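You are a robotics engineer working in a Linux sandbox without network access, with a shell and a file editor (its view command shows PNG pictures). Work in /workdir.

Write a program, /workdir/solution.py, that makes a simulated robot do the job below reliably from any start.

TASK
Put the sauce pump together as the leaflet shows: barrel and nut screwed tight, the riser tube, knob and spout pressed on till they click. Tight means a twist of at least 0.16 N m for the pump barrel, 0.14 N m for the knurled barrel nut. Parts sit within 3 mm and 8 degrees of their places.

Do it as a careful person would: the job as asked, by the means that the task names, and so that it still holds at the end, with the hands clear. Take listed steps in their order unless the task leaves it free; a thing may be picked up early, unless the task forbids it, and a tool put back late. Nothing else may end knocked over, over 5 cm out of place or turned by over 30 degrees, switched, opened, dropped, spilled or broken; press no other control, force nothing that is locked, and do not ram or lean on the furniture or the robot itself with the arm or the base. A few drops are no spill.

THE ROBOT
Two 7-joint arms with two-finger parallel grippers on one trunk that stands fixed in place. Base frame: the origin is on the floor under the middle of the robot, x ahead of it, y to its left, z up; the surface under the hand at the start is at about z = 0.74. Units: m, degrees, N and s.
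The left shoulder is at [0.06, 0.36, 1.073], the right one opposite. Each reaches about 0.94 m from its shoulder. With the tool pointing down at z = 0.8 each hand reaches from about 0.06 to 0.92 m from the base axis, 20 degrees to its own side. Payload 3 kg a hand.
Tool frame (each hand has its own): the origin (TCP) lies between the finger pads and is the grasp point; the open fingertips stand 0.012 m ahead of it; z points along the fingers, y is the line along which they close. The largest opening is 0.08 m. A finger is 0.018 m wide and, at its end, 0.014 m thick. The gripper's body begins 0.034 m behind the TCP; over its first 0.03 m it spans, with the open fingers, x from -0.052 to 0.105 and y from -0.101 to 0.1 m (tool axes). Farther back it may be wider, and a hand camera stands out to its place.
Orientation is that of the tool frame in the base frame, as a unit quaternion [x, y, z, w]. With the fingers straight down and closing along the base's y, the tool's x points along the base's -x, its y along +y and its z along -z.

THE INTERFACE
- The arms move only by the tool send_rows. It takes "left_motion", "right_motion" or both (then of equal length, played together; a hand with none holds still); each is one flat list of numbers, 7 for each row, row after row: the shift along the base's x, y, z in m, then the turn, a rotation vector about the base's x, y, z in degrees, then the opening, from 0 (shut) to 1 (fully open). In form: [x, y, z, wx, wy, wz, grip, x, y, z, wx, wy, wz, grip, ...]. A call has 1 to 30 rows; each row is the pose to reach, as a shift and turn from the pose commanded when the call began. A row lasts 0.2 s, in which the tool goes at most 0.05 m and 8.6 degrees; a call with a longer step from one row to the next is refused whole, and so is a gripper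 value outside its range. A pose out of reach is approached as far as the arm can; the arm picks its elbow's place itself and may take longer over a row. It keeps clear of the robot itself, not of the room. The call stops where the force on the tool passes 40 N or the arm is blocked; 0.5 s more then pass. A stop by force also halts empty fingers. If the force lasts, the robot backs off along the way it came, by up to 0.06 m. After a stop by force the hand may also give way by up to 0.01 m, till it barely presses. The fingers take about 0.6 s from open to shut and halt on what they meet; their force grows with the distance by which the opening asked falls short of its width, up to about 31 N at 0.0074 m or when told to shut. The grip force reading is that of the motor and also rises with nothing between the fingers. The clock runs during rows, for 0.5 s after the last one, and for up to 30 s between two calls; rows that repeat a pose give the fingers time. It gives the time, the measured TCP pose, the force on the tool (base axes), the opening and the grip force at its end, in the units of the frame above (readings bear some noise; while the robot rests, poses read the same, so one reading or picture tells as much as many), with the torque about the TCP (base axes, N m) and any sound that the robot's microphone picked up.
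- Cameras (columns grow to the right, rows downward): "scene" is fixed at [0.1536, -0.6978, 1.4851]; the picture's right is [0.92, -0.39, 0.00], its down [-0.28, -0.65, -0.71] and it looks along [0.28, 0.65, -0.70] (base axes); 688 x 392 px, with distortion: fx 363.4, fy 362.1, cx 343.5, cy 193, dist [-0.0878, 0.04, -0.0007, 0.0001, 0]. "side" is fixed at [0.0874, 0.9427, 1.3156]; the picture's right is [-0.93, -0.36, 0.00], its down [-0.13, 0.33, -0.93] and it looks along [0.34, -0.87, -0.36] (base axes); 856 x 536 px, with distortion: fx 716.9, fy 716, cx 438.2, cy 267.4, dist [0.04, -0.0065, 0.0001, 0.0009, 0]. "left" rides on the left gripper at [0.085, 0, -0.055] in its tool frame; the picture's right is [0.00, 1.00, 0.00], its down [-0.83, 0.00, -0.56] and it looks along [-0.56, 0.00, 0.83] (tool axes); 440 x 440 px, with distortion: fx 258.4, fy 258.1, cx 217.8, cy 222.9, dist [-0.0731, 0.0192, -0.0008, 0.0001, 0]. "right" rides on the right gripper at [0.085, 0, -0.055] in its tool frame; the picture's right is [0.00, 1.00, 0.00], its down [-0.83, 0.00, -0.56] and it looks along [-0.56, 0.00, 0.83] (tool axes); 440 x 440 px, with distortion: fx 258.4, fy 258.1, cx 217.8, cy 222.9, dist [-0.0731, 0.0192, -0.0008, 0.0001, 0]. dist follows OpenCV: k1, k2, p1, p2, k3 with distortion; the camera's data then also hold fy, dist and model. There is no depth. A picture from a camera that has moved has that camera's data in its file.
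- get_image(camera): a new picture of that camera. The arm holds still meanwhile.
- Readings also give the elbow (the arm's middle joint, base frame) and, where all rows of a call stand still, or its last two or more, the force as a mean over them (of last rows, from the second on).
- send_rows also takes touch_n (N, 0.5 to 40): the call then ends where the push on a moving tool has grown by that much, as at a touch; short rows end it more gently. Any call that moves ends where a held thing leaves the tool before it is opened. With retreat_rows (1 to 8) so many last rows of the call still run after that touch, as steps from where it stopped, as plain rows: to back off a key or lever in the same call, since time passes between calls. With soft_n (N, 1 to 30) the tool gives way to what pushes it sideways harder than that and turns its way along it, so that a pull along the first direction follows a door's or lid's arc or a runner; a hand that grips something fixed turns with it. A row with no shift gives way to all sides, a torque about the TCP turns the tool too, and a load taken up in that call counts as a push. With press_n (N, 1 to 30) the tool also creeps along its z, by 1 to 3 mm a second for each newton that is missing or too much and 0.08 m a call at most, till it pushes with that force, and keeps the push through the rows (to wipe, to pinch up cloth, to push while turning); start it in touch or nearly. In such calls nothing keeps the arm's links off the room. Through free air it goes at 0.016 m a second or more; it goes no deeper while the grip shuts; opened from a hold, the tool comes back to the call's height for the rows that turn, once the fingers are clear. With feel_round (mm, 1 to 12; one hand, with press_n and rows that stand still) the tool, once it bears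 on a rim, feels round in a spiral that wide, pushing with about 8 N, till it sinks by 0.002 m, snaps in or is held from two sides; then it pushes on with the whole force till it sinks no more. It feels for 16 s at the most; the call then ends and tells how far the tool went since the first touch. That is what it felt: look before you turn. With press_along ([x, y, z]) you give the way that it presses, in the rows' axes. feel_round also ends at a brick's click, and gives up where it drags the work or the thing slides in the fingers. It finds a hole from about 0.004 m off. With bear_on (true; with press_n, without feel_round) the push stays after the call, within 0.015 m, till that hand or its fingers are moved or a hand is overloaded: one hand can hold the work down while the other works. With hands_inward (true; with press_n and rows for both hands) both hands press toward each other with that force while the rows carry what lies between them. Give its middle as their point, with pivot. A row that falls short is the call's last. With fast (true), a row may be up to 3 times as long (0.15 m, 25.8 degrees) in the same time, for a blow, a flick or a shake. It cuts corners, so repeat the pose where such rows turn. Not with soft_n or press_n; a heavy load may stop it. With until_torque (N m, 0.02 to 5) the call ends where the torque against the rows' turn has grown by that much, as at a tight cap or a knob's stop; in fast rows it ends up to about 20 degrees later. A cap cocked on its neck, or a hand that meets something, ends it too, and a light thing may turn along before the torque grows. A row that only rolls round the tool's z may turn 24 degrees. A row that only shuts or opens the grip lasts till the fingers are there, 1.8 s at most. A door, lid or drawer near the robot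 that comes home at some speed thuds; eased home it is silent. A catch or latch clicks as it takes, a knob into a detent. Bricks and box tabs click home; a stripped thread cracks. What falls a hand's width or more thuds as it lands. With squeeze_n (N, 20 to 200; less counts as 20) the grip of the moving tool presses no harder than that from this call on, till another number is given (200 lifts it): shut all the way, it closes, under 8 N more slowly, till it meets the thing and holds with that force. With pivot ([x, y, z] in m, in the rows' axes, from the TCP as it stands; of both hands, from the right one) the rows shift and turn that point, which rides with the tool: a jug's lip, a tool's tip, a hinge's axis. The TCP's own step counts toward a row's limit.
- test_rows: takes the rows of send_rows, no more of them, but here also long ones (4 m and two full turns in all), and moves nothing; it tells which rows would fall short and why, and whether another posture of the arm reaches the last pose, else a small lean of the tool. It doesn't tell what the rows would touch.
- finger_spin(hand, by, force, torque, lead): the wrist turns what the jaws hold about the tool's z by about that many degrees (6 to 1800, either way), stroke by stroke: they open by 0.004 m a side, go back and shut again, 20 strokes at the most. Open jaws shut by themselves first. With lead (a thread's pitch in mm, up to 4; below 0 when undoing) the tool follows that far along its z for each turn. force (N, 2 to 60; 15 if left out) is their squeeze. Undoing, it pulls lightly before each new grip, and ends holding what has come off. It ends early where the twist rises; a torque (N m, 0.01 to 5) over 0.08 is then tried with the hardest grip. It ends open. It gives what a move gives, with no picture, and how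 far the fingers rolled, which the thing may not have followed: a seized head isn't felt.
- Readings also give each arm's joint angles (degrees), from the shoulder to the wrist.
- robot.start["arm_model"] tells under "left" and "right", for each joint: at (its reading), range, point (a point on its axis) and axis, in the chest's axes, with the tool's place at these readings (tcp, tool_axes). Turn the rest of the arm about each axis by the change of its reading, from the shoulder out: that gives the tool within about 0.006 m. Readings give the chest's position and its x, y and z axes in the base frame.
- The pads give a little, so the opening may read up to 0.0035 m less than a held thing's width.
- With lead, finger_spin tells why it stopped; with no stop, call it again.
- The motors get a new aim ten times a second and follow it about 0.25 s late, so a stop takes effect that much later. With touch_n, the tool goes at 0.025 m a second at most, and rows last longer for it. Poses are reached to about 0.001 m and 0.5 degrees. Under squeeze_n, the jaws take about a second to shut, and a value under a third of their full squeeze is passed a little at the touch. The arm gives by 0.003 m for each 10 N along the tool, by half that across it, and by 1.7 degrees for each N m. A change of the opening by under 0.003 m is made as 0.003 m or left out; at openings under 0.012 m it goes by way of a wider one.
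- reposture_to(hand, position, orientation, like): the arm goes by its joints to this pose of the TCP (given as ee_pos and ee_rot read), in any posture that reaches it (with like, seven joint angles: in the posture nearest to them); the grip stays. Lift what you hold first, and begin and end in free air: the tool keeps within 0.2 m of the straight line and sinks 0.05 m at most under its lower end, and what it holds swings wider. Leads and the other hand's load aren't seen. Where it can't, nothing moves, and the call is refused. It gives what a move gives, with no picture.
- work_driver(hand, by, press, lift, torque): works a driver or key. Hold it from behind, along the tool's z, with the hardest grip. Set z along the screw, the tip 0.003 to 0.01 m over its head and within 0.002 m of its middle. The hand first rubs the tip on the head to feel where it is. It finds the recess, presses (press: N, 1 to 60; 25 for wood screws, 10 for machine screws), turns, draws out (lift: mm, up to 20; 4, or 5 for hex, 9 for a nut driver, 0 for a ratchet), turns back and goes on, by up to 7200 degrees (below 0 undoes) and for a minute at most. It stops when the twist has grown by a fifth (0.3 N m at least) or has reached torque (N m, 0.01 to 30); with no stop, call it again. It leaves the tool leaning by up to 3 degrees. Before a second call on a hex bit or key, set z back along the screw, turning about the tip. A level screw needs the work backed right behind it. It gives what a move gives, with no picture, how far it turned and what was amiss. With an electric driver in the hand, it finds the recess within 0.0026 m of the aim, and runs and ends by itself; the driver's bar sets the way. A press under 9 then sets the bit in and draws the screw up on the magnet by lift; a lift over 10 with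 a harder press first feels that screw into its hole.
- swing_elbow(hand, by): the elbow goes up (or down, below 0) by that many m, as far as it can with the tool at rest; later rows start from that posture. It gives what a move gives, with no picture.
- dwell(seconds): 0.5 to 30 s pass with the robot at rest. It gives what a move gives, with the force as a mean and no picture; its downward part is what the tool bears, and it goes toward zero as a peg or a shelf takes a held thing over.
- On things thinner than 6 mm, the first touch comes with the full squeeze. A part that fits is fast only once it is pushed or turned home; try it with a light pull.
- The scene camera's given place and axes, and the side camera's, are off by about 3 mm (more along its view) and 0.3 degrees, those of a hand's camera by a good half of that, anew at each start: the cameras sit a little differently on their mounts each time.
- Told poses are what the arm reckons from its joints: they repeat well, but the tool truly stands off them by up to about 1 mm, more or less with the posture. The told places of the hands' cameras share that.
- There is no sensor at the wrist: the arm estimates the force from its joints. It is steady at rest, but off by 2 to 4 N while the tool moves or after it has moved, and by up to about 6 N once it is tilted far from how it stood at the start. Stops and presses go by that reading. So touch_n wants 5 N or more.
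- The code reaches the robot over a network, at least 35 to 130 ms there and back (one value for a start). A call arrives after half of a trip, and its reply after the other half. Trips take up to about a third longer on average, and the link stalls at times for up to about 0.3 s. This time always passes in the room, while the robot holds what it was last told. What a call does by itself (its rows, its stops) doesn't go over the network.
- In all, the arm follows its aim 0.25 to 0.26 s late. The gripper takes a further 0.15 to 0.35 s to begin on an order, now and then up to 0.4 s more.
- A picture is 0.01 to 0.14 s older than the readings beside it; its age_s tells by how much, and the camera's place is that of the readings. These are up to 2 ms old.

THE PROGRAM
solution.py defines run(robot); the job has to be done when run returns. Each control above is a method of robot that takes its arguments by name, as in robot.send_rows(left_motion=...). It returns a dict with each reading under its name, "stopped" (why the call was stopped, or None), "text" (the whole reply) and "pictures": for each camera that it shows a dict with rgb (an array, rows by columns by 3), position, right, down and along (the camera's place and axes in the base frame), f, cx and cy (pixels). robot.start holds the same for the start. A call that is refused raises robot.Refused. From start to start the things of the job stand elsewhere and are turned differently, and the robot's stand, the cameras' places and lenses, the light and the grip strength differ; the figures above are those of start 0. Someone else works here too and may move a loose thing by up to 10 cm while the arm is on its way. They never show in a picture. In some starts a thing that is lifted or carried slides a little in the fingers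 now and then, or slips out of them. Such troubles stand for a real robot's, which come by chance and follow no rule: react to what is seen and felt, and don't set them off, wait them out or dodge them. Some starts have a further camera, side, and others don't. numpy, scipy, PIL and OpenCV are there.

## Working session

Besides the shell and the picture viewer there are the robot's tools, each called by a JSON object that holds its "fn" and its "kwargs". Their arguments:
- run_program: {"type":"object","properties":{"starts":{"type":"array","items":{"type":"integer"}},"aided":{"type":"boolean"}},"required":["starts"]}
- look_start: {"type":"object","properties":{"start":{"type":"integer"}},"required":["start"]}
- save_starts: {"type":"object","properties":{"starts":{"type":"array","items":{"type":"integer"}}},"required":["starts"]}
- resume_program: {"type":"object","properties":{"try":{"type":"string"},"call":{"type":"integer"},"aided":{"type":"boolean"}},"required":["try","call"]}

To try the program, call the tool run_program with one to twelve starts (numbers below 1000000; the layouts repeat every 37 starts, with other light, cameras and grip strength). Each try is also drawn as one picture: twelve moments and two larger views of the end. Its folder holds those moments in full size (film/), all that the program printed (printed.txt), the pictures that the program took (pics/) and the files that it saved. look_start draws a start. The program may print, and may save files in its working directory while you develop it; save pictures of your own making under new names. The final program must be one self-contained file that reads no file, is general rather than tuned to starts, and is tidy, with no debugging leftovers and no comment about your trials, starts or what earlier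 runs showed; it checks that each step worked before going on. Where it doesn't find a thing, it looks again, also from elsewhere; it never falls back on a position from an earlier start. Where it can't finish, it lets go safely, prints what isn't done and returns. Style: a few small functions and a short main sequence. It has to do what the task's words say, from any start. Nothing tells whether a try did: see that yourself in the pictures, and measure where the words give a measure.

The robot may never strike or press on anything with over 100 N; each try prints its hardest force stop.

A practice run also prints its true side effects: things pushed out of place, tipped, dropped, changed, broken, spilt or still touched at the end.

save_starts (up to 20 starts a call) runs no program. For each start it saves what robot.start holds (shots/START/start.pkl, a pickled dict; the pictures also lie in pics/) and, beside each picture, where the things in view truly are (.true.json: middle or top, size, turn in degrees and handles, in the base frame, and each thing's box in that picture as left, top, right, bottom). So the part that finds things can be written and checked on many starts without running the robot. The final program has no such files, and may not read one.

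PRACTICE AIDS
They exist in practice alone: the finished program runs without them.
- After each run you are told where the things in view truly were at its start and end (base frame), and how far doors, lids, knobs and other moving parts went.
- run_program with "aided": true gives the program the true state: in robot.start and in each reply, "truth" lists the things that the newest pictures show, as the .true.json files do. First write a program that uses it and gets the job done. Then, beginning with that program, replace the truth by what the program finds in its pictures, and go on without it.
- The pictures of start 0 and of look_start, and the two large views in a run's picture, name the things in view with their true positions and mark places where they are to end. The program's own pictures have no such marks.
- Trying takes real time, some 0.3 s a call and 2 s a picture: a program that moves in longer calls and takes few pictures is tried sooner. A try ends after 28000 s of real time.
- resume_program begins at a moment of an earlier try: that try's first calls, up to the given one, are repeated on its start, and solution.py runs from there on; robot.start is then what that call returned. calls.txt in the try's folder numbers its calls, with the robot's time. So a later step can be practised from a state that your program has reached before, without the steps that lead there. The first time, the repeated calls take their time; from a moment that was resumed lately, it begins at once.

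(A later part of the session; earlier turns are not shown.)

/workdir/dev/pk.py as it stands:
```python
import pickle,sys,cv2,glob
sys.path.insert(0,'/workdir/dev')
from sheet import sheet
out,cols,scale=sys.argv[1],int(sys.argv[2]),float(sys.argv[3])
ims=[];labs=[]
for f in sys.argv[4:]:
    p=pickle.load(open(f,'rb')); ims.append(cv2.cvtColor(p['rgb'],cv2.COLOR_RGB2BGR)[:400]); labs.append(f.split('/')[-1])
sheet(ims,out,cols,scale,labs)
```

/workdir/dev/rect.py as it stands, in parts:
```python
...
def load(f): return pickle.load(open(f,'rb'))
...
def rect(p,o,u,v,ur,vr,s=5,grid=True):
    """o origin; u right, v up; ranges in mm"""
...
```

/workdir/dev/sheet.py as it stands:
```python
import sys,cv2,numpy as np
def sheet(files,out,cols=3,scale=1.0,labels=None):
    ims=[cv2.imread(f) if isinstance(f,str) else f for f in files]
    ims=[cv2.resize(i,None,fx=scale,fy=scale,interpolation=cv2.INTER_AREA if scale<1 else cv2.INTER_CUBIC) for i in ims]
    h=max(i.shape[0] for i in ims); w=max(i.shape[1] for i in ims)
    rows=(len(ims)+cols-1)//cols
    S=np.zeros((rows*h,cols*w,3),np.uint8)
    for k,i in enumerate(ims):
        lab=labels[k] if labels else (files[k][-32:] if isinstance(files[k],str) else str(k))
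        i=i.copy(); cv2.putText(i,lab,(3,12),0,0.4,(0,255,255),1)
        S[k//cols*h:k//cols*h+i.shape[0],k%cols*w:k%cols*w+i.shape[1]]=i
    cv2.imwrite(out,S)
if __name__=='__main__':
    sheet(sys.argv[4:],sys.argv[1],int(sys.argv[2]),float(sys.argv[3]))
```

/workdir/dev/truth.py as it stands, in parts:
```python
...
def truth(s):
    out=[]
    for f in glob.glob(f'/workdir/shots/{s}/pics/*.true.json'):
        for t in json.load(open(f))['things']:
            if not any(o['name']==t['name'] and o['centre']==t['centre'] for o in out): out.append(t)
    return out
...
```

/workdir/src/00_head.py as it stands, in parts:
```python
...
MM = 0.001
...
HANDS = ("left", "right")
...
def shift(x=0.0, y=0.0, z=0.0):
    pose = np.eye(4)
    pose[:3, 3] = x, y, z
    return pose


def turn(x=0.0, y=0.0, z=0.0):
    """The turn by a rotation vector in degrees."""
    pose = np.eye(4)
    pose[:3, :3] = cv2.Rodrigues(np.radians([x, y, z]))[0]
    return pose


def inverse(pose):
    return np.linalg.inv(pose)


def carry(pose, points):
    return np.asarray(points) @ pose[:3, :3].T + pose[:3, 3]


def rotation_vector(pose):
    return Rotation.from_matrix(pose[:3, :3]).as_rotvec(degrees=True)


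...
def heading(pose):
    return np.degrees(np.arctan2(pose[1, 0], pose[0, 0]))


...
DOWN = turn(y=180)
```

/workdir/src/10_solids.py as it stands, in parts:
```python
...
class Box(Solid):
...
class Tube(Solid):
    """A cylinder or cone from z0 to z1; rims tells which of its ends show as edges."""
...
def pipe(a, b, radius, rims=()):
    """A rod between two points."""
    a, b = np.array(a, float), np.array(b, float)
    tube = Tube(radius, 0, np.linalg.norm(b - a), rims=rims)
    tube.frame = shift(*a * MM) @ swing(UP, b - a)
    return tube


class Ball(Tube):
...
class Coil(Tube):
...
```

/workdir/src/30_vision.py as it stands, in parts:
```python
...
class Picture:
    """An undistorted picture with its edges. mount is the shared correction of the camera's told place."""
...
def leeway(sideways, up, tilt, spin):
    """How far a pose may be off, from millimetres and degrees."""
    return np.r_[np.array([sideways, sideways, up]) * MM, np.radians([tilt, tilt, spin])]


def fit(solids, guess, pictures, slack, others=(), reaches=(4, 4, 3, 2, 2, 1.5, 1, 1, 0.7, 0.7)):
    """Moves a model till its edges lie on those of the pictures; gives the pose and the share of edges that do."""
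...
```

View /tmp/a.png

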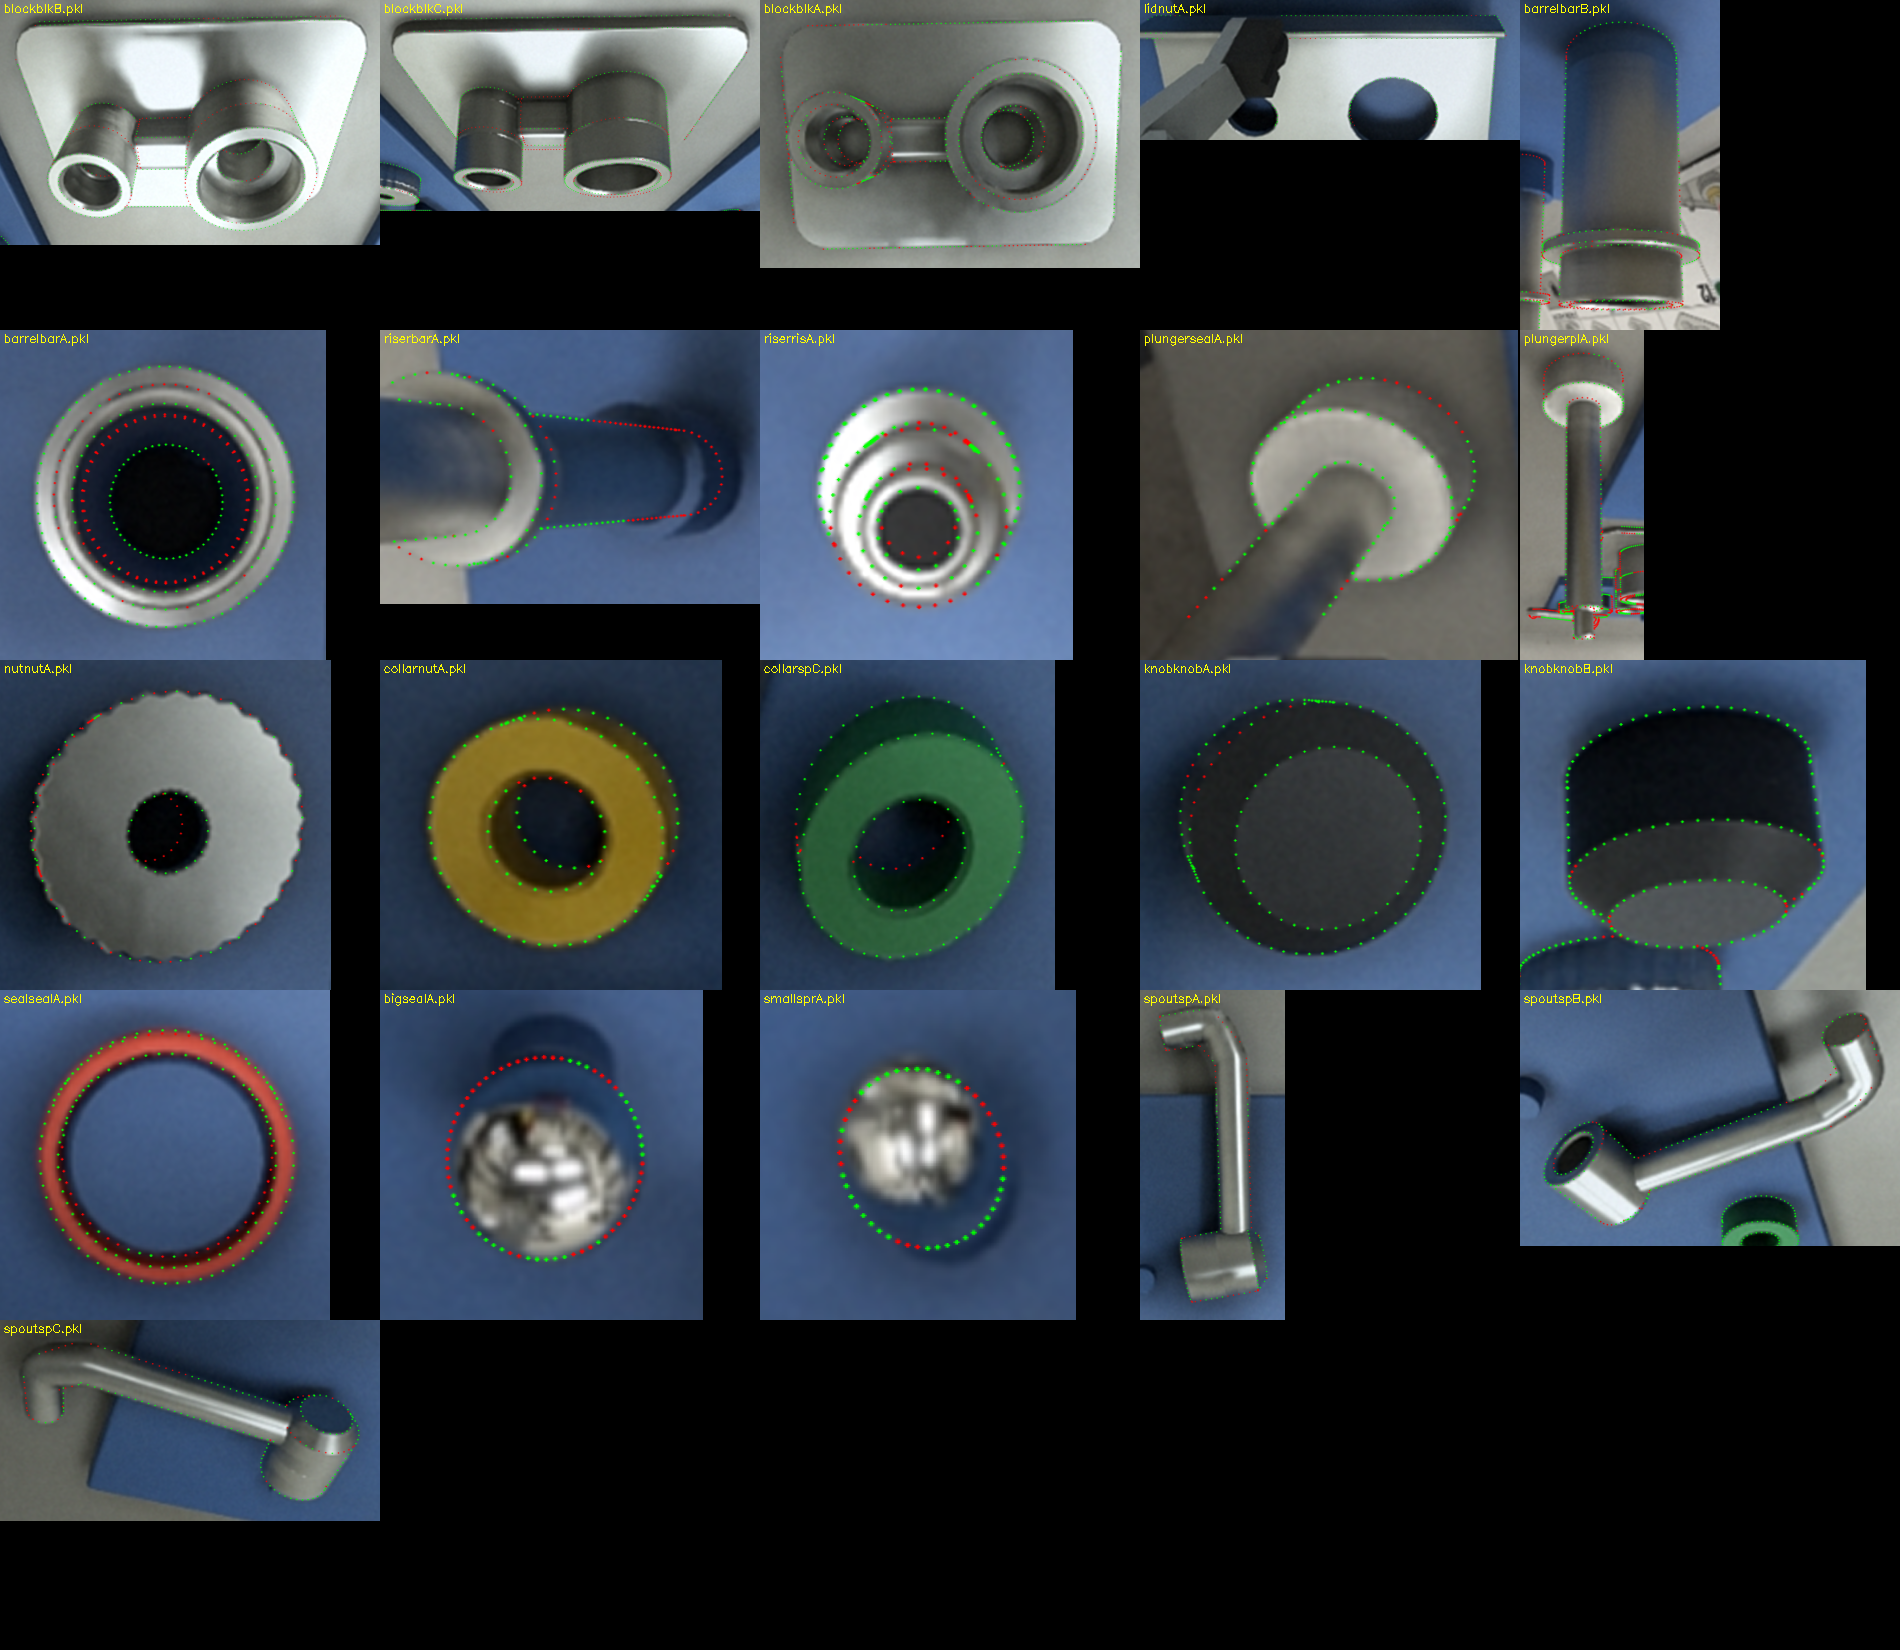

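```bash
cd /workdir; cat > src/20_parts.py <<'E'

# ---------------------------------------------------------------- the parts, in millimetres, each from the middle of its foot

SOCKET_GAP = 66.3
SHAPES = {
    "block": [Box((-50, -99.2, 0), (50, 50.8, 5.5), corner=12), Box((-8.8, -49, 5.5), (8.8, -26, 23.3)),
              Tube(26.8, 5.5, 28.5, 12.7), Tube(26.8, 28.5, 48, 22.1, rims=(1,)),
              Tube(17, 5.5, 27.5, 9.8, y=-SOCKET_GAP), Tube(17, 27.5, 48, 12.7, y=-SOCKET_GAP, rims=(1,))],
    "large ball": [Ball(11)],
    "small ball": [Ball(8)],
    "seal": [Tube(20.2, 0, 5.6, 17.3)],
    "barrel": [Tube(19.9, 0, 70, 16.8, rims=(0,)), Tube(25.9, 70, 73, 0), Tube(20, 73, 89, 16.8)],
    "riser": [Tube(10.9, 0, 76), Tube(15.9, 76, 79.5), Tube(10.9, 79.5, 125), Tube(6.8, 125, 137, 4.7)],
    "lid": [Box((-48.2, -104.2, 0), (48.2, 45.8, 2.5), [(0, 0, 20.8), (0, -SOCKET_GAP, 11.8)]),
            Box((-50.7, -104.2, 0), (-48.2, 45.8, 13.7)), Box((48.2, -104.2, 0), (50.7, 45.8, 13.7))],
    "spring": [Coil(16, 1.2, 55, 8)],
    "plunger": [Tube(16.4, 0, 12.3), Tube(6.9, 12.3, 96), Tube(3.9, 96, 107.5)],
    "nut": [Tube(24.8, 0, 18, 7.4)],
    "yellow collar": [Tube(14.9, 0, 12, 7.5)],
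    "green collar": [Tube(14.9, 0, 12, 7.5)],
    "knob": [Tube(18.9, 0, 18), Tube(18.9, 18, 24, top=13, rims=(1,))],
    "spout": [Tube(11.9, 0, 24, 7.8, rims=(0,)), Tube(11.9, 24, 28, top=8), pipe((-11, 0, 20.1), (-73, 0, 28.8), 5.6),
              pipe((-73, 0, 28.8), (-84, 0, 21.7), 5.6), pipe((-84, 0, 21.7), (-84.5, 0, 6.7), 5.6, rims=(1,))],
}

E
cat > dev/x_base.py <<'E'

import pickle
def fingers(w):
    w=w*500
    return [Box((-11,w-1,-40),(11,w+16,13),drawn=False),Box((-11,-w-16,-40),(11,-w+1,13),drawn=False),Box((-32,-102,-100),(32,102,-33),drawn=False),Box((-13,w+4,-40),(13,w+30,-10),drawn=False),Box((-13,-w-30,-40),(13,-w-4,-10),drawn=False)]
class Rig:
    def __init__(s,robot):
        s.r=robot; s.last=robot.start; s.truth={}; s.note(robot.start)
        s.hands={h:Hand(s,h) for h in HANDS}
    def note(s,r):
        for t in r.get('truth') or []: s.truth[t['name']]=t
        s.seen=r.get('truth')
    def call(s,name,**k):
        s.last=getattr(s.r,name)(**k); return s.last
    def tell(s,*names):
        for t in s.seen or []:
            if any(n in t['name'] for n in names): print('   T',t['name'],t['centre'],t['yaw'],t['tilt'],t['foot_top_z'])
class Hand:
    def __init__(s,rig,side):
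        s.rig,s.side=rig,side; s.grip=min(1,s.read('gripper_width')/0.08); s.mount=np.eye(4)
        if s.read('gripper_force')>5: s.grip=0
    def read(s,k): return s.rig.last[s.side+'_'+k]
    @property
    def pose(s):
        T=shift(*s.read('ee_pos')); T[:3,:3]=Rotation.from_quat(s.read('ee_rot')).as_matrix(); return T
    def say(s,tag=''):
        r=s.rig.last; extra=[l for l in r['text'].split('\n') if not l.startswith(('left','right','chest','clock'))]
        print(tag,np.round(s.pose[:3,3],4),'F',s.read('contact_force'),'M',s.read('wrist_torque'),'w',s.read('gripper_width'),s.read('gripper_force'),extra)
    def rows(s,rows,**k):
        return s.rig.call('send_rows',**{s.side+'_motion':[float(x) for r in rows for x in r]},**k)
    def move(s,goal,step=0.035,**k):
        while True:
            d=goal[:3,3]-s.pose[:3,3]; w=rotation_vector(goal@inverse(s.pose))
            n=int(max(1,np.ceil(np.linalg.norm(d)/step),np.ceil(np.linalg.norm(w)/8)))
            r=s.rows([[*(d*i/n),*(w*i/n),s.grip] for i in range(1,min(n,30)+1)],**k)
            if r['stopped'] and not k: s.say('STOP')
            if n<=30 or r['stopped']: return r
    def exact(s,goal):
        s.move(goal); s.move(goal)
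    def by(s,x=0,y=0,z=0,**k): return s.move(shift(x,y,z)@s.pose,**k)
    def jaws(s,w,**k):
        s.grip=w/0.08; return s.rows([[0,0,0,0,0,0,s.grip]],**k)
    def over(s,goal,z):
        p=s.pose; 
        if p[2,3]<z: p[2,3]=z; s.move(p)
        g=goal.copy(); g[2,3]=max(z,g[2,3]); s.move(g); s.move(goal)
    def pic(s,name=None):
        r=s.rig.r.get_image(camera=s.side); d=r['pictures'][s.side]; s.rig.note(r)
        if name: pickle.dump({**d,'truth':r.get('truth'),'read':{k:v for k,v in s.rig.last.items() if k not in('pictures','arm_model')}},open(name+'.pkl','wb'))
        return Picture(d,s.mount,[(fingers(s.read('gripper_width')),s.pose)])
    def view(s,target,dist,yaw,pitch,name=None,z=1.0):
        T=tool(0,0,0,yaw,pitch); T[:3,3]=np.array(target)-carry(T,np.array([-0.42,0,0.907])*dist+[0.085,0,-0.055])
        s.over(T,z); return s.pic(name)
def tool(x,y,z,yaw=0,pitch=0): return shift(x,y,z)@turn(z=yaw)@turn(y=-pitch)@DOWN
def tpose(t,dy=0): return shift(*t['centre'][:2],t['foot_top_z'][0])@turn(z=t['yaw']+90)@shift(y=dy)
REST=leeway(3,0.3,0.1,3)
E
cat > dev/mk.sh <<'E'
#!/bin/bash
cd /workdir; cat src/00_head.py src/10_solids.py src/20_parts.py src/30_vision.py dev/x_base.py $@ > solution.py
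E
chmod +x dev/mk.sh
cat > dev/x1.py <<'E'
def run(robot):
    g=Rig(robot); L,R=g.hands['left'],g.hands['right']; T=dict(g.truth)
    L.mount[:3,3]=np.array([2.0,0.2,0.2])*MM; R.mount[:3,3]=np.array([0.45,0.6,-0.8])*MM
    R.move(tool(0.45,-0.48,1.05))
    B=tpose(T['valve block'],0.0242); b=B[:3,3]
    ps=[L.view(b+[0,-0.03,0.04],0.17,y,0,f'blk{y}') for y in (0,-90)]
    B,sc=fit(SHAPES['block'],B,ps,REST); print('block',B[:3,3],heading(B),sc)
    big=carry(B,[0,0,0.048]); small=carry(B,[0,-0.0663,0.048])
    def grab(name,p,open_,yaw=0,shut=0):
        L.grip=open_/0.08; L.over(tool(*(p+[0,0,0.04]),yaw),0.95); L.pic('pre_'+name); L.exact(tool(*p,yaw)); L.jaws(shut); L.say('grip '+name); L.by(z=0.05); L.say('lift'); return L.pic('held_'+name)
    off=np.array([-0.0003,0.0015,0])
    for n,r,dst in (('large valve ball',0.011,big),('small valve ball',0.008,small)):
        grab(n.split()[0],np.array(T[n]['centre'])+off+[0,0,0.008],0.04); g.tell(n)
        L.over(tool(*(dst+[0,0,0.0135])),0.93); L.pic('at_'+n.split()[0]); g.tell(n); L.jaws(2*r+0.006); L.say('drop'); L.by(z=0.06); L.pic('after_'+n.split()[0]); g.tell(n,'block')
    S=tpose(T['barrel seal']); S,sc=fit(SHAPES['seal'],S,[L.view(S[:3,3],0.15,0,0,'seal0')],REST); print('seal',S[:3,3],sc)
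    grab('seal',np.r_[S[:2,3],0.761+0.002+0.012],0.055,shut=0.037); g.tell('seal')
    L.over(tool(*(big+[0,0,0.02])),0.93); L.exact(tool(*(big+[0,0,0.0125]))); L.pic('at_seal'); g.tell('seal'); L.say(); L.jaws(0.048); L.say('drop'); L.by(z=0.06); L.pic('after_seal'); g.tell('seal','block','ball')
    S=tpose(T['pump barrel']); S,sc=fit(SHAPES['barrel'],S,[L.view(S[:3,3]+[0,0,0.06],0.19,y,0,f'bar{y}') for y in (0,-60)],REST); print('barrel',S[:3,3],sc)
    grab('barrel',np.r_[S[:2,3],0.753+0.075+0.012],0.06); g.tell('pump barrel')
    L.over(tool(*(big+[0,0,0.087+0.006])),0.99); L.pic('at_barrel'); L.say('above')
    L.by(z=-0.03,touch_n=6); L.say('touch'); L.pic('in_barrel'); g.tell('pump barrel','seal','block')
    for i in range(4):
        g.call('finger_spin',hand='left',by=360,force=30,torque=0.25,lead=3); L.say('spin'); L.pic(); g.tell('pump barrel','seal','block')
E
dev/mk.sh dev/x1.py
```

```text
(no output)
```

{"fn": "run_program", "kwargs": {"starts": [0], "aided": true}}

```text
start 0: the program ran to its end; ended at 196 s after 93 calls; force stops 1, the hardest at 40 N; side effects: none; picture: runs/007_start0/film.png
truly, at the start (base frame, m): valve block middle [0.467, -0.165, 0.764], turned -89.0 degrees; large valve ball middle [0.44, 0.065, 0.771], turned -90.0 degrees; small valve ball middle [0.44, -0.005, 0.767], turned -90.0 degrees; barrel seal middle [0.445, 0.133, 0.764], turned -90.0 degrees; pump lid middle [0.655, -0.375, 0.772], turned -90.0 degrees; return spring middle [0.492, 0.026, 0.78], turned 85.0 degrees; plunger middle [0.372, 0.082, 0.794], turned -152.0 degrees; portion collar middle [0.564, -0.378, 0.759], turned 162.0 degrees; portion collar middle [0.424, -0.362, 0.759], turned 162.0 degrees; pump barrel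 middle [0.655, 0.125, 0.798], turned -90.0 degrees; riser tube middle [0.655, 0.015, 0.821], turned -90.0 degrees; knurled barrel nut middle [0.545, -0.31, 0.762], turned -90.0 degrees; plunger knob middle [0.45, -0.31, 0.765], turned -90.0 degrees; sauce spout middle [0.422, -0.422, 0.761], turned -169.0 degrees; barrel board middle [0.555, 0.065, 0.757], turned -90.0 degrees; lid board middle [0.555, -0.375, 0.752], turned -90.0 degrees
truly, at the end (base frame, m): valve block middle [0.468, -0.161, 0.764], turned -92.0 degrees; large valve ball middle [0.47, -0.137, 0.757], turned -93.0 degrees; small valve ball middle [0.467, -0.203, 0.76], turned -94.0 degrees; barrel seal middle [0.441, 0.134, 0.764], turned -101.0 degrees; pump lid middle [0.655, -0.375, 0.772], turned -90.0 degrees; return spring middle [0.492, 0.027, 0.78], turned 85.0 degrees; plunger middle [0.372, 0.082, 0.794], turned -152.0 degrees; portion collar middle [0.564, -0.378, 0.759], turned 162.0 degrees; portion collar middle [0.424, -0.362, 0.759], turned 162.0 degrees; pump barrel middle [0.469, -0.137, 0.821], turned -87.0 degrees; riser tube middle [0.655, 0.015, 0.821], turned -90.0 degrees; knurled barrel nut middle [0.545, -0.31, 0.762], turned -90.0 degrees; plunger knob middle [0.45, -0.31, 0.765], turned -90.0 degrees; sauce spout middle [0.422, -0.422, 0.761], turned -169.0 degrees; barrel board middle [0.555, 0.066, 0.757], turned -90.0 degrees; lid board middle [0.555, -0.375, 0.752], turned -90.0 degrees
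69531  0.75249536] 0.5395542578431191
grip barrel [0.6549 0.1267 0.8403] F [1.1, 0.0, 0.4] M [-0.03, 0.09, 0.14] w 0.0398 31.2 ['stops so far: 1, the hardest at 40 N']
lift [0.6544 0.1269 0.8901] F [0.4, 0.8, -2.6] M [-0.08, 0.1, 0.14] w 0.0398 31.0 ['stops so far: 1, the hardest at 40 N']
   T pump barrel [0.655, 0.126, 0.848] -90.0 1 [0.803, 0.893]
above [ 0.4658 -0.1385  0.88  ] F [1.0, 1.5, -1.4] M [-0.17, 0.31, 0.16] w 0.0398 31.3 ['stops so far: 1, the hardest at 40 N']
touch [ 0.4664 -0.1402  0.8692] F [0.7, -1.3, -2.6] M [-0.18, 0.1, 0.07] w 0.0398 30.9 ['stops so far: 1, the hardest at 40 N', "stopped in row 1 (left hand): the force on the tool changed by as much as was asked; the commanded pose now lies on the row's line, as far along as the tool got"]
   T valve block [0.467, -0.165, 0.764] -89.0 0 [0.74, 0.788]
   T barrel seal [0.441, 0.134, 0.764] -101.0 14 [0.755, 0.773]
   T pump barrel [0.466, -0.141, 0.827] -90.0 0 [0.782, 0.871]
spin [ 0.4662 -0.1396  0.8667] F [1.1, 0.8, 1.0] M [-0.08, 0.18, 0.03] w 0.0608 0.0 ['stops so far: 1, the hardest at 40 N', 'fingers rolled: 360.0', 'strokes: 3']
   T valve block [0.467, -0.164, 0.764] -89.0 0 [0.74, 0.788]
   T barrel seal [0.441, 0.134, 0.764] -101.0 14 [0.755, 0.773]
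   T pump barrel [0.466, -0.14, 0.825] -91.0 0 [0.78, 0.869]
spin [ 0.4665 -0.1387  0.8644] F [0.1, 0.0, -0.3] M [0.21, -0.11, 0.05] w 0.0608 0.0 ['stops so far: 1, the hardest at 40 N', 'fingers rolled: 360.0', 'strokes: 4']
   T valve block [0.467, -0.163, 0.764] -89.0 0 [0.74, 0.788]
   T barrel seal [0.441, 0.134, 0.764] -101.0 14 [0.755, 0.773]
   T pump barrel [0.467, -0.139, 0.823] -92.0 0 [0.778, 0.867]
spin [ 0.4694 -0.1371  0.8626] F [2.1, -1.0, -0.2] M [0.11, 0.19, 0.09] w 0.0606 0.0 ['stops so far: 1, the hardest at 40 N', 'fingers rolled: 318.0', 'strokes: 5', 'stopped: the twist at the wrist rose to the torque asked for']
   T valve block [0.469, -0.161, 0.764] -91.0 0 [0.74, 0.788]
   T barrel seal [0.441, 0.134, 0.764] -101.0 14 [0.755, 0.773]
   T pump barrel [0.47, -0.137, 0.821] -90.0 0 [0.776, 0.865]
spin [ 0.4687 -0.1372  0.8624] F [2.2, 0.3, -0.4] M [0.14, 0.36, -0.05] w 0.0606 0.1 ['stops so far: 1, the hardest at 40 N', 'fingers rolled: 1.0', 'strokes: 2', 'stopped: the twist at the wrist rose to the torque asked for']
   T valve block [0.468, -0.161, 0.764] -92.0 0 [0.74, 0.788]
   T barrel seal [0.441, 0.134, 0.764] -101.0 14 [0.755, 0.773]
   T pump barrel [0.469, -0.137, 0.821] -87.0 0 [0.776, 0.865]
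```

```bash
cd /workdir; head -42 runs/007_start0/printed.txt | cut -c1-260; D=runs/007_start0; python3 dev/pk.py /tmp/a.png 5 0.85 $D/{held_large,at_large,after_large,held_small,after_small,pre_seal,held_seal,held_barrel,at_barrel,in_barrel}.pkl
```

```text
block [ 0.46605691 -0.13913234  0.73912432] 1.017511385433189 0.5615159954557595
grip large [0.4395 0.0662 0.7794] F [2.2, -0.7, 1.5] M [0.09, 0.24, 0.13] w 0.0204 31.3 []
lift [0.4394 0.0665 0.8285] F [1.0, 0.4, -1.3] M [0.03, 0.04, 0.04] w 0.0204 31.2 []
   T large valve ball [0.44, 0.066, 0.82] -90.0 1 [0.809, 0.831]
   T large valve ball [0.466, -0.14, 0.793] -90.0 1 [0.782, 0.804]
drop [ 0.4656 -0.139   0.8007] F [0.9, 0.6, -0.3] M [0.1, 0.23, -0.03] w 0.0284 0.0 []
   T valve block [0.467, -0.165, 0.764] -89.0 0 [0.74, 0.788]
   T large valve ball [0.466, -0.141, 0.757] -90.0 3 [0.745, 0.769]
grip small [ 0.4396 -0.0032  0.7755] F [1.4, -1.6, 1.7] M [0.07, 0.32, 0.07] w 0.0144 30.9 []
lift [ 0.4393 -0.0029  0.8248] F [0.0, -0.5, -2.0] M [0.08, 0.11, -0.11] w 0.0144 30.8 []
   T small valve ball [0.44, -0.003, 0.817] -90.0 1 [0.809, 0.825]
   T small valve ball [0.467, -0.206, 0.792] -90.0 2 [0.784, 0.8]
drop [ 0.4669 -0.2052  0.8003] F [0.7, -0.6, -0.6] M [0.09, 0.17, 0.12] w 0.0224 0.1 []
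   T valve block [0.467, -0.165, 0.764] -89.0 0 [0.74, 0.788]
   T small valve ball [0.468, -0.207, 0.76] -90.0 10 [0.75, 0.77]
seal [0.44585239 0.13414424 0.76099045] 0.361627158670708
grip seal [0.4461 0.134  0.7741] F [1.4, -0.8, 2.1] M [0.19, 0.17, 0.17] w 0.0368 0.8 []
lift [0.4464 0.134  0.8244] F [0.3, -0.6, -0.8] M [0.15, 0.09, 0.0] w 0.0364 0.1 []
   T barrel seal [0.441, 0.134, 0.764] -101.0 12 [0.756, 0.773]
STOP [ 0.4656 -0.1391  0.8001] F [2.0, 1.0, 1.4] M [-0.05, 0.31, 0.04] w 0.0364 0.0 ['stops so far: 1, the hardest at 40 N', 'stopped in row 1 (left hand): the force on the tool passed its limit at 40 N (the readings are from after the stop); the commanded pos
   T barrel seal [0.441, 0.134, 0.764] -101.0 14 [0.755, 0.773]
 [ 0.4656 -0.139   0.8001] F [1.6, 1.2, 0.8] M [-0.07, 0.31, 0.05] w 0.0364 0.0 ['stops so far: 1, the hardest at 40 N']
drop [ 0.466  -0.1399  0.8001] F [0.1, 0.1, 3.4] M [0.05, 0.26, 0.11] w 0.0484 0.1 ['stops so far: 1, the hardest at 40 N']
   T valve block [0.467, -0.165, 0.764] -89.0 0 [0.74, 0.788]
   T large valve ball [0.466, -0.141, 0.757] -90.0 3 [0.745, 0.769]
   T small valve ball [0.468, -0.207, 0.76] -90.0 10 [0.75, 0.77]
   T barrel seal [0.441, 0.134, 0.764] -101.0 14 [0.755, 0.773]
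barrel [0.65428969 0.1269531  0.75249536] 0.5395542578431191
grip barrel [0.6549 0.1267 0.8403] F [1.1, 0.0, 0.4] M [-0.03, 0.09, 0.14] w 0.0398 31.2 ['stops so far: 1, the hardest at 40 N']
lift [0.6544 0.1269 0.8901] F [0.4, 0.8, -2.6] M [-0.08, 0.1, 0.14] w 0.0398 31.0 ['stops so far: 1, the hardest at 40 N']
   T pump barrel [0.655, 0.126, 0.848] -90.0 1 [0.803, 0.893]
above [ 0.4658 -0.1385  0.88  ] F [1.0, 1.5, -1.4] M [-0.17, 0.31, 0.16] w 0.0398 31.3 ['stops so far: 1, the hardest at 40 N']
touch [ 0.4664 -0.1402  0.8692] F [0.7, -1.3, -2.6] M [-0.18, 0.1, 0.07] w 0.0398 30.9 ['stops so far: 1, the hardest at 40 N', "stopped in row 1 (left hand): the force on the tool changed by as much as was asked; the commanded pose now lies on the row's line,
   T valve block [0.467, -0.165, 0.764] -89.0 0 [0.74, 0.788]
   T barrel seal [0.441, 0.134, 0.764] -101.0 14 [0.755, 0.773]
   T pump barrel [0.466, -0.141, 0.827] -90.0 0 [0.782, 0.871]
spin [ 0.4662 -0.1396  0.8667] F [1.1, 0.8, 1.0] M [-0.08, 0.18, 0.03] w 0.0608 0.0 ['stops so far: 1, the hardest at 40 N', 'fingers rolled: 360.0', 'strokes: 3']
   T valve block [0.467, -0.164, 0.764] -89.0 0 [0.74, 0.788]
   T barrel seal [0.441, 0.134, 0.764] -101.0 14 [0.755, 0.773]
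   T pump barrel [0.466, -0.14, 0.825] -91.0 0 [0.78, 0.869]
spin [ 0.4665 -0.1387  0.8644] F [0.1, 0.0, -0.3] M [0.21, -0.11, 0.05] w 0.0608 0.0 ['stops so far: 1, the hardest at 40 N', 'fingers rolled: 360.0', 'strokes: 4']
   T valve block [0.467, -0.163, 0.764] -89.0 0 [0.74, 0.788]
```

View /tmp/a.png

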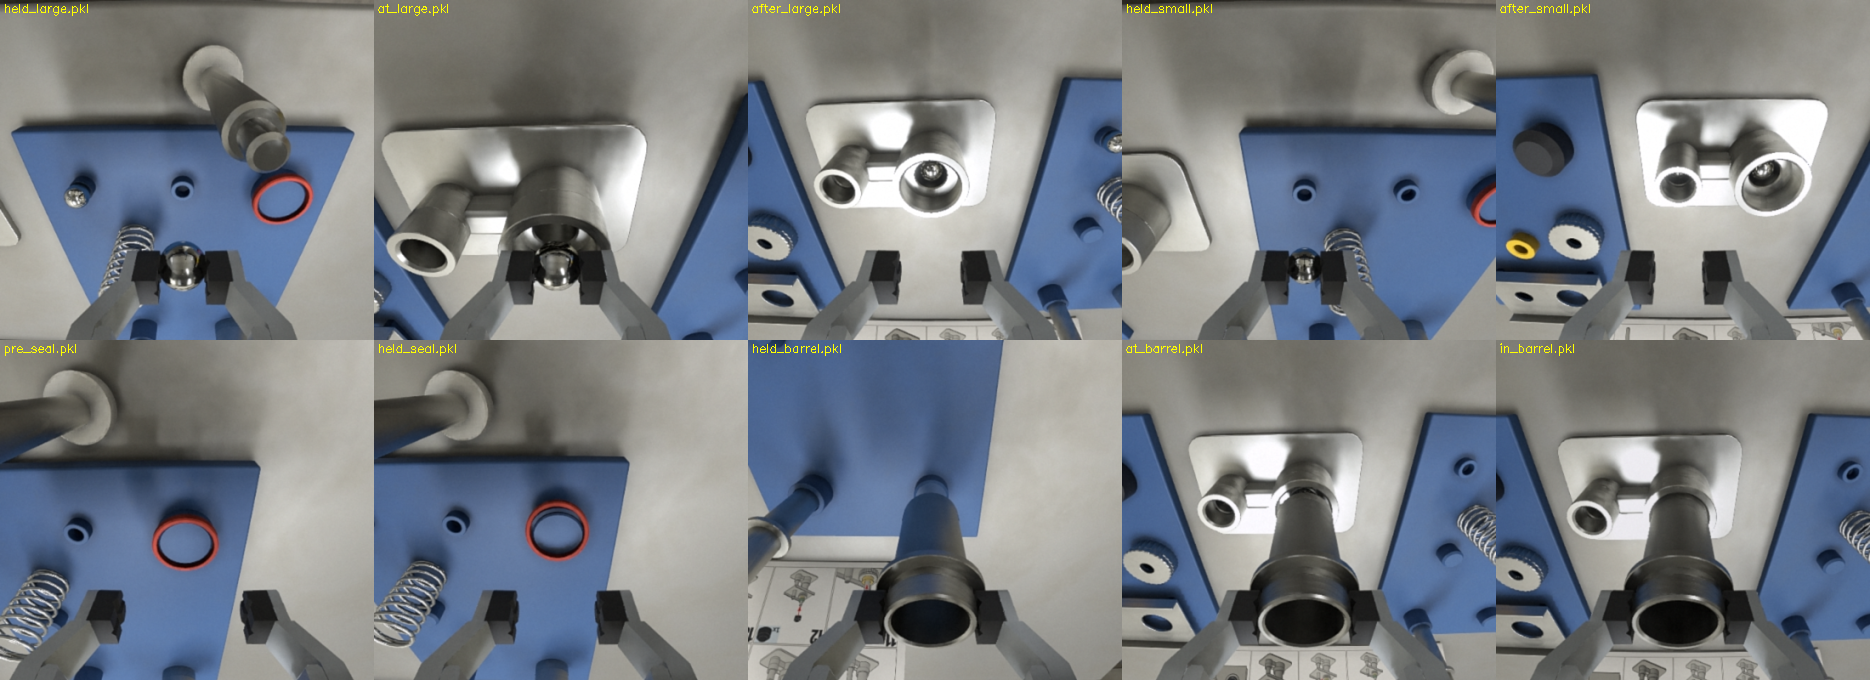

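```bash
cd /workdir; cat > dev/x2.py <<'E'
def run(robot):
    g=Rig(robot); L,R=g.hands['left'],g.hands['right']
    L.mount[:3,3]=np.array([2.0,0.2,0.2])*MM; R.mount[:3,3]=np.array([0.45,0.6,-0.8])*MM
    L.grip=0.3
    L.move(tool(0.5,0.08,1.1))
    # right camera looks along +y, level
    def look(tg,dist,name):
        T=tool(0,0,0,90,62); T[:3,3]=np.array(tg)-carry(T,np.array([-0.56,0,0.83])*dist+[0.085,0,-0.055]); R.move(T); R.pic(name)
    look((0.5,0.08,1.17),0.33,'g_side')
    L.move(tool(0.5,0.08,1.1,-90)); R.pic('g_a')
    L.move(tool(0.5,0.08,1.1,-45)); R.pic('g_b')
    L.move(tool(0.5,0.08,1.1,90)); R.pic('g_c')
    look((0.5,0.08,1.11),0.21,'g_d')
    L.jaws(0.08); R.pic('g_e')
    L.jaws(0.0); R.pic('g_f')
    L.move(tool(0.5,0.08,1.1,90)@turn(y=0)); 
    L.move(tool(0.5,0.1,1.1,0)); L.jaws(0.05); R.pic('g_g')
    R.jaws(0.0); R.pic('own0'); R.jaws(0.03); R.pic('own30')
E
dev/mk.sh dev/x2.py
```

```text
(no output)
```

{"fn": "run_program", "kwargs": {"starts": [0]}}

```text
start 0: the program ran to its end; ended at 27 s after 23 calls; force stops 0; side effects: none; picture: runs/008_start0/film.png
truly, at the start (base frame, m): valve block middle [0.467, -0.165, 0.764], turned -89.0 degrees; large valve ball middle [0.44, 0.065, 0.771], turned -90.0 degrees; small valve ball middle [0.44, -0.005, 0.767], turned -90.0 degrees; barrel seal middle [0.445, 0.133, 0.764], turned -90.0 degrees; pump lid middle [0.655, -0.375, 0.772], turned -90.0 degrees; return spring middle [0.492, 0.026, 0.78], turned 85.0 degrees; plunger middle [0.372, 0.082, 0.794], turned -152.0 degrees; portion collar middle [0.564, -0.378, 0.759], turned 162.0 degrees; portion collar middle [0.424, -0.362, 0.759], turned 162.0 degrees; pump barrel middle [0.655, 0.125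, 0.798], turned -90.0 degrees; riser tube middle [0.655, 0.015, 0.821], turned -90.0 degrees; knurled barrel nut middle [0.545, -0.31, 0.762], turned -90.0 degrees; plunger knob middle [0.45, -0.31, 0.765], turned -90.0 degrees; sauce spout middle [0.422, -0.422, 0.761], turned -169.0 degrees; barrel board middle [0.555, 0.065, 0.757], turned -90.0 degrees; lid board middle [0.555, -0.375, 0.752], turned -90.0 degrees
truly, at the end (base frame, m): valve block middle [0.467, -0.165, 0.764], turned -89.0 degrees; large valve ball middle [0.44, 0.065, 0.771], turned -90.0 degrees; small valve ball middle [0.44, -0.005, 0.767], turned -90.0 degrees; barrel seal middle [0.445, 0.133, 0.764], turned -90.0 degrees; pump lid middle [0.655, -0.375, 0.772], turned -90.0 degrees; return spring middle [0.492, 0.026, 0.78], turned 85.0 degrees; plunger middle [0.372, 0.082, 0.794], turned -152.0 degrees; portion collar middle [0.564, -0.378, 0.759], turned 162.0 degrees; portion collar middle [0.424, -0.362, 0.759], turned 162.0 degrees; pump barrel middle [0.655, 0.125, 0.798], turned -90.0 degrees; riser tube middle [0.655, 0.015, 0.821], turned -90.0 degrees; knurled barrel nut middle [0.545, -0.31, 0.762], turned -90.0 degrees; plunger knob middle [0.45, -0.31, 0.765], turned -90.0 degrees; sauce spout middle [0.422, -0.422, 0.761], turned -169.0 degrees; barrel board middle [0.555, 0.065, 0.757], turned -90.0 degrees
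```

```bash
cd /workdir; cat > /tmp/v.py <<'E'
import sys,glob; sys.path.insert(0,'dev')
from rect import *
D=sorted(glob.glob('runs/*'))[-1]
L=lambda n: load(f'{D}/{n}.pkl')
S=lambda n,o,ur,vr,s: rect(L(n),o,[1,0,0],[0,0,1],ur,vr,s)
o=(0.5,0.08,1.1)
a=np.hstack([S(n,o,(-150,150),(-30,260),2) for n in('g_side','g_a','g_c')])
b=np.hstack([S(n,o,(-75,75),(-25,60),4) for n in('g_d','g_e','g_f')])
c=np.hstack([cv2.resize(cv2.cvtColor(L(n)['rgb'],cv2.COLOR_RGB2BGR)[270:400,120:320],(600,390),interpolation=cv2.INTER_CUBIC) for n in('own0','own30')]+[S('g_g',(0.5,0.07,1.1),(-75,75),(-25,72.5),4)])
cv2.imwrite('/tmp/a.png',np.vstack([a,b,c]))
E
python3 /tmp/v.py
```

```text
Traceback (most recent call last):
  File "/tmp/v.py", line 9, in <module>
    c=np.hstack([cv2.resize(cv2.cvtColor(L(n)['rgb'],cv2.COLOR_RGB2BGR)[270:400,120:320],(600,390),interpolation=cv2.INTER_CUBIC) for n in('own0','own30')]+[S('g_g',(0.5,0.07,1.1),(-75,75),(-25,72.5),4)])
                                                                                                                                                             ~^^^^^^^^^^^^^^^^^^^^^^^^^^^^^^^^^^^^^^^^^^^^
  File "/tmp/v.py", line 5, in <lambda>
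    S=lambda n,o,ur,vr,s: rect(L(n),o,[1,0,0],[0,0,1],ur,vr,s)
                          ~~~~^^^^^^^^^^^^^^^^^^^^^^^^^^^^^^^^
  File "/workdir/dev/rect.py", line 16, in rect
    for b in range(int(np.ceil(vr[0]/10))*10,vr[1],10):
             ~~~~~^^^^^^^^^^^^^^^^^^^^^^^^^^^^^^^^^^^^
TypeError: 'float' object cannot be interpreted as an integer
```

View /tmp/a.png

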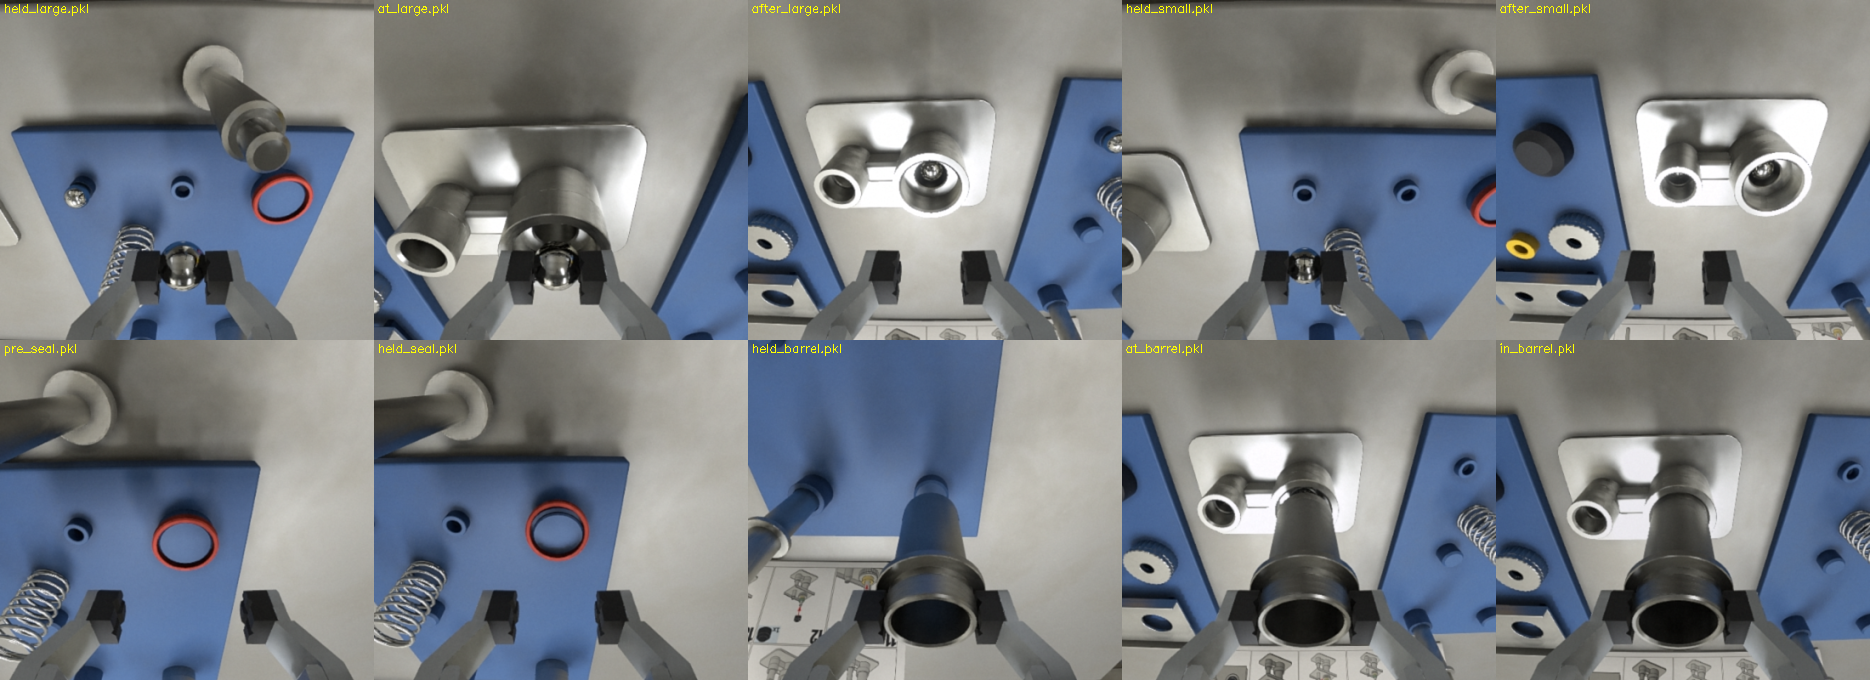

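```bash
cd /workdir; sed -i 's/(-25,72.5),4)/(-25,73),4)[:390]/' /tmp/v.py; python3 /tmp/v.py
```

```text
(no output)
```

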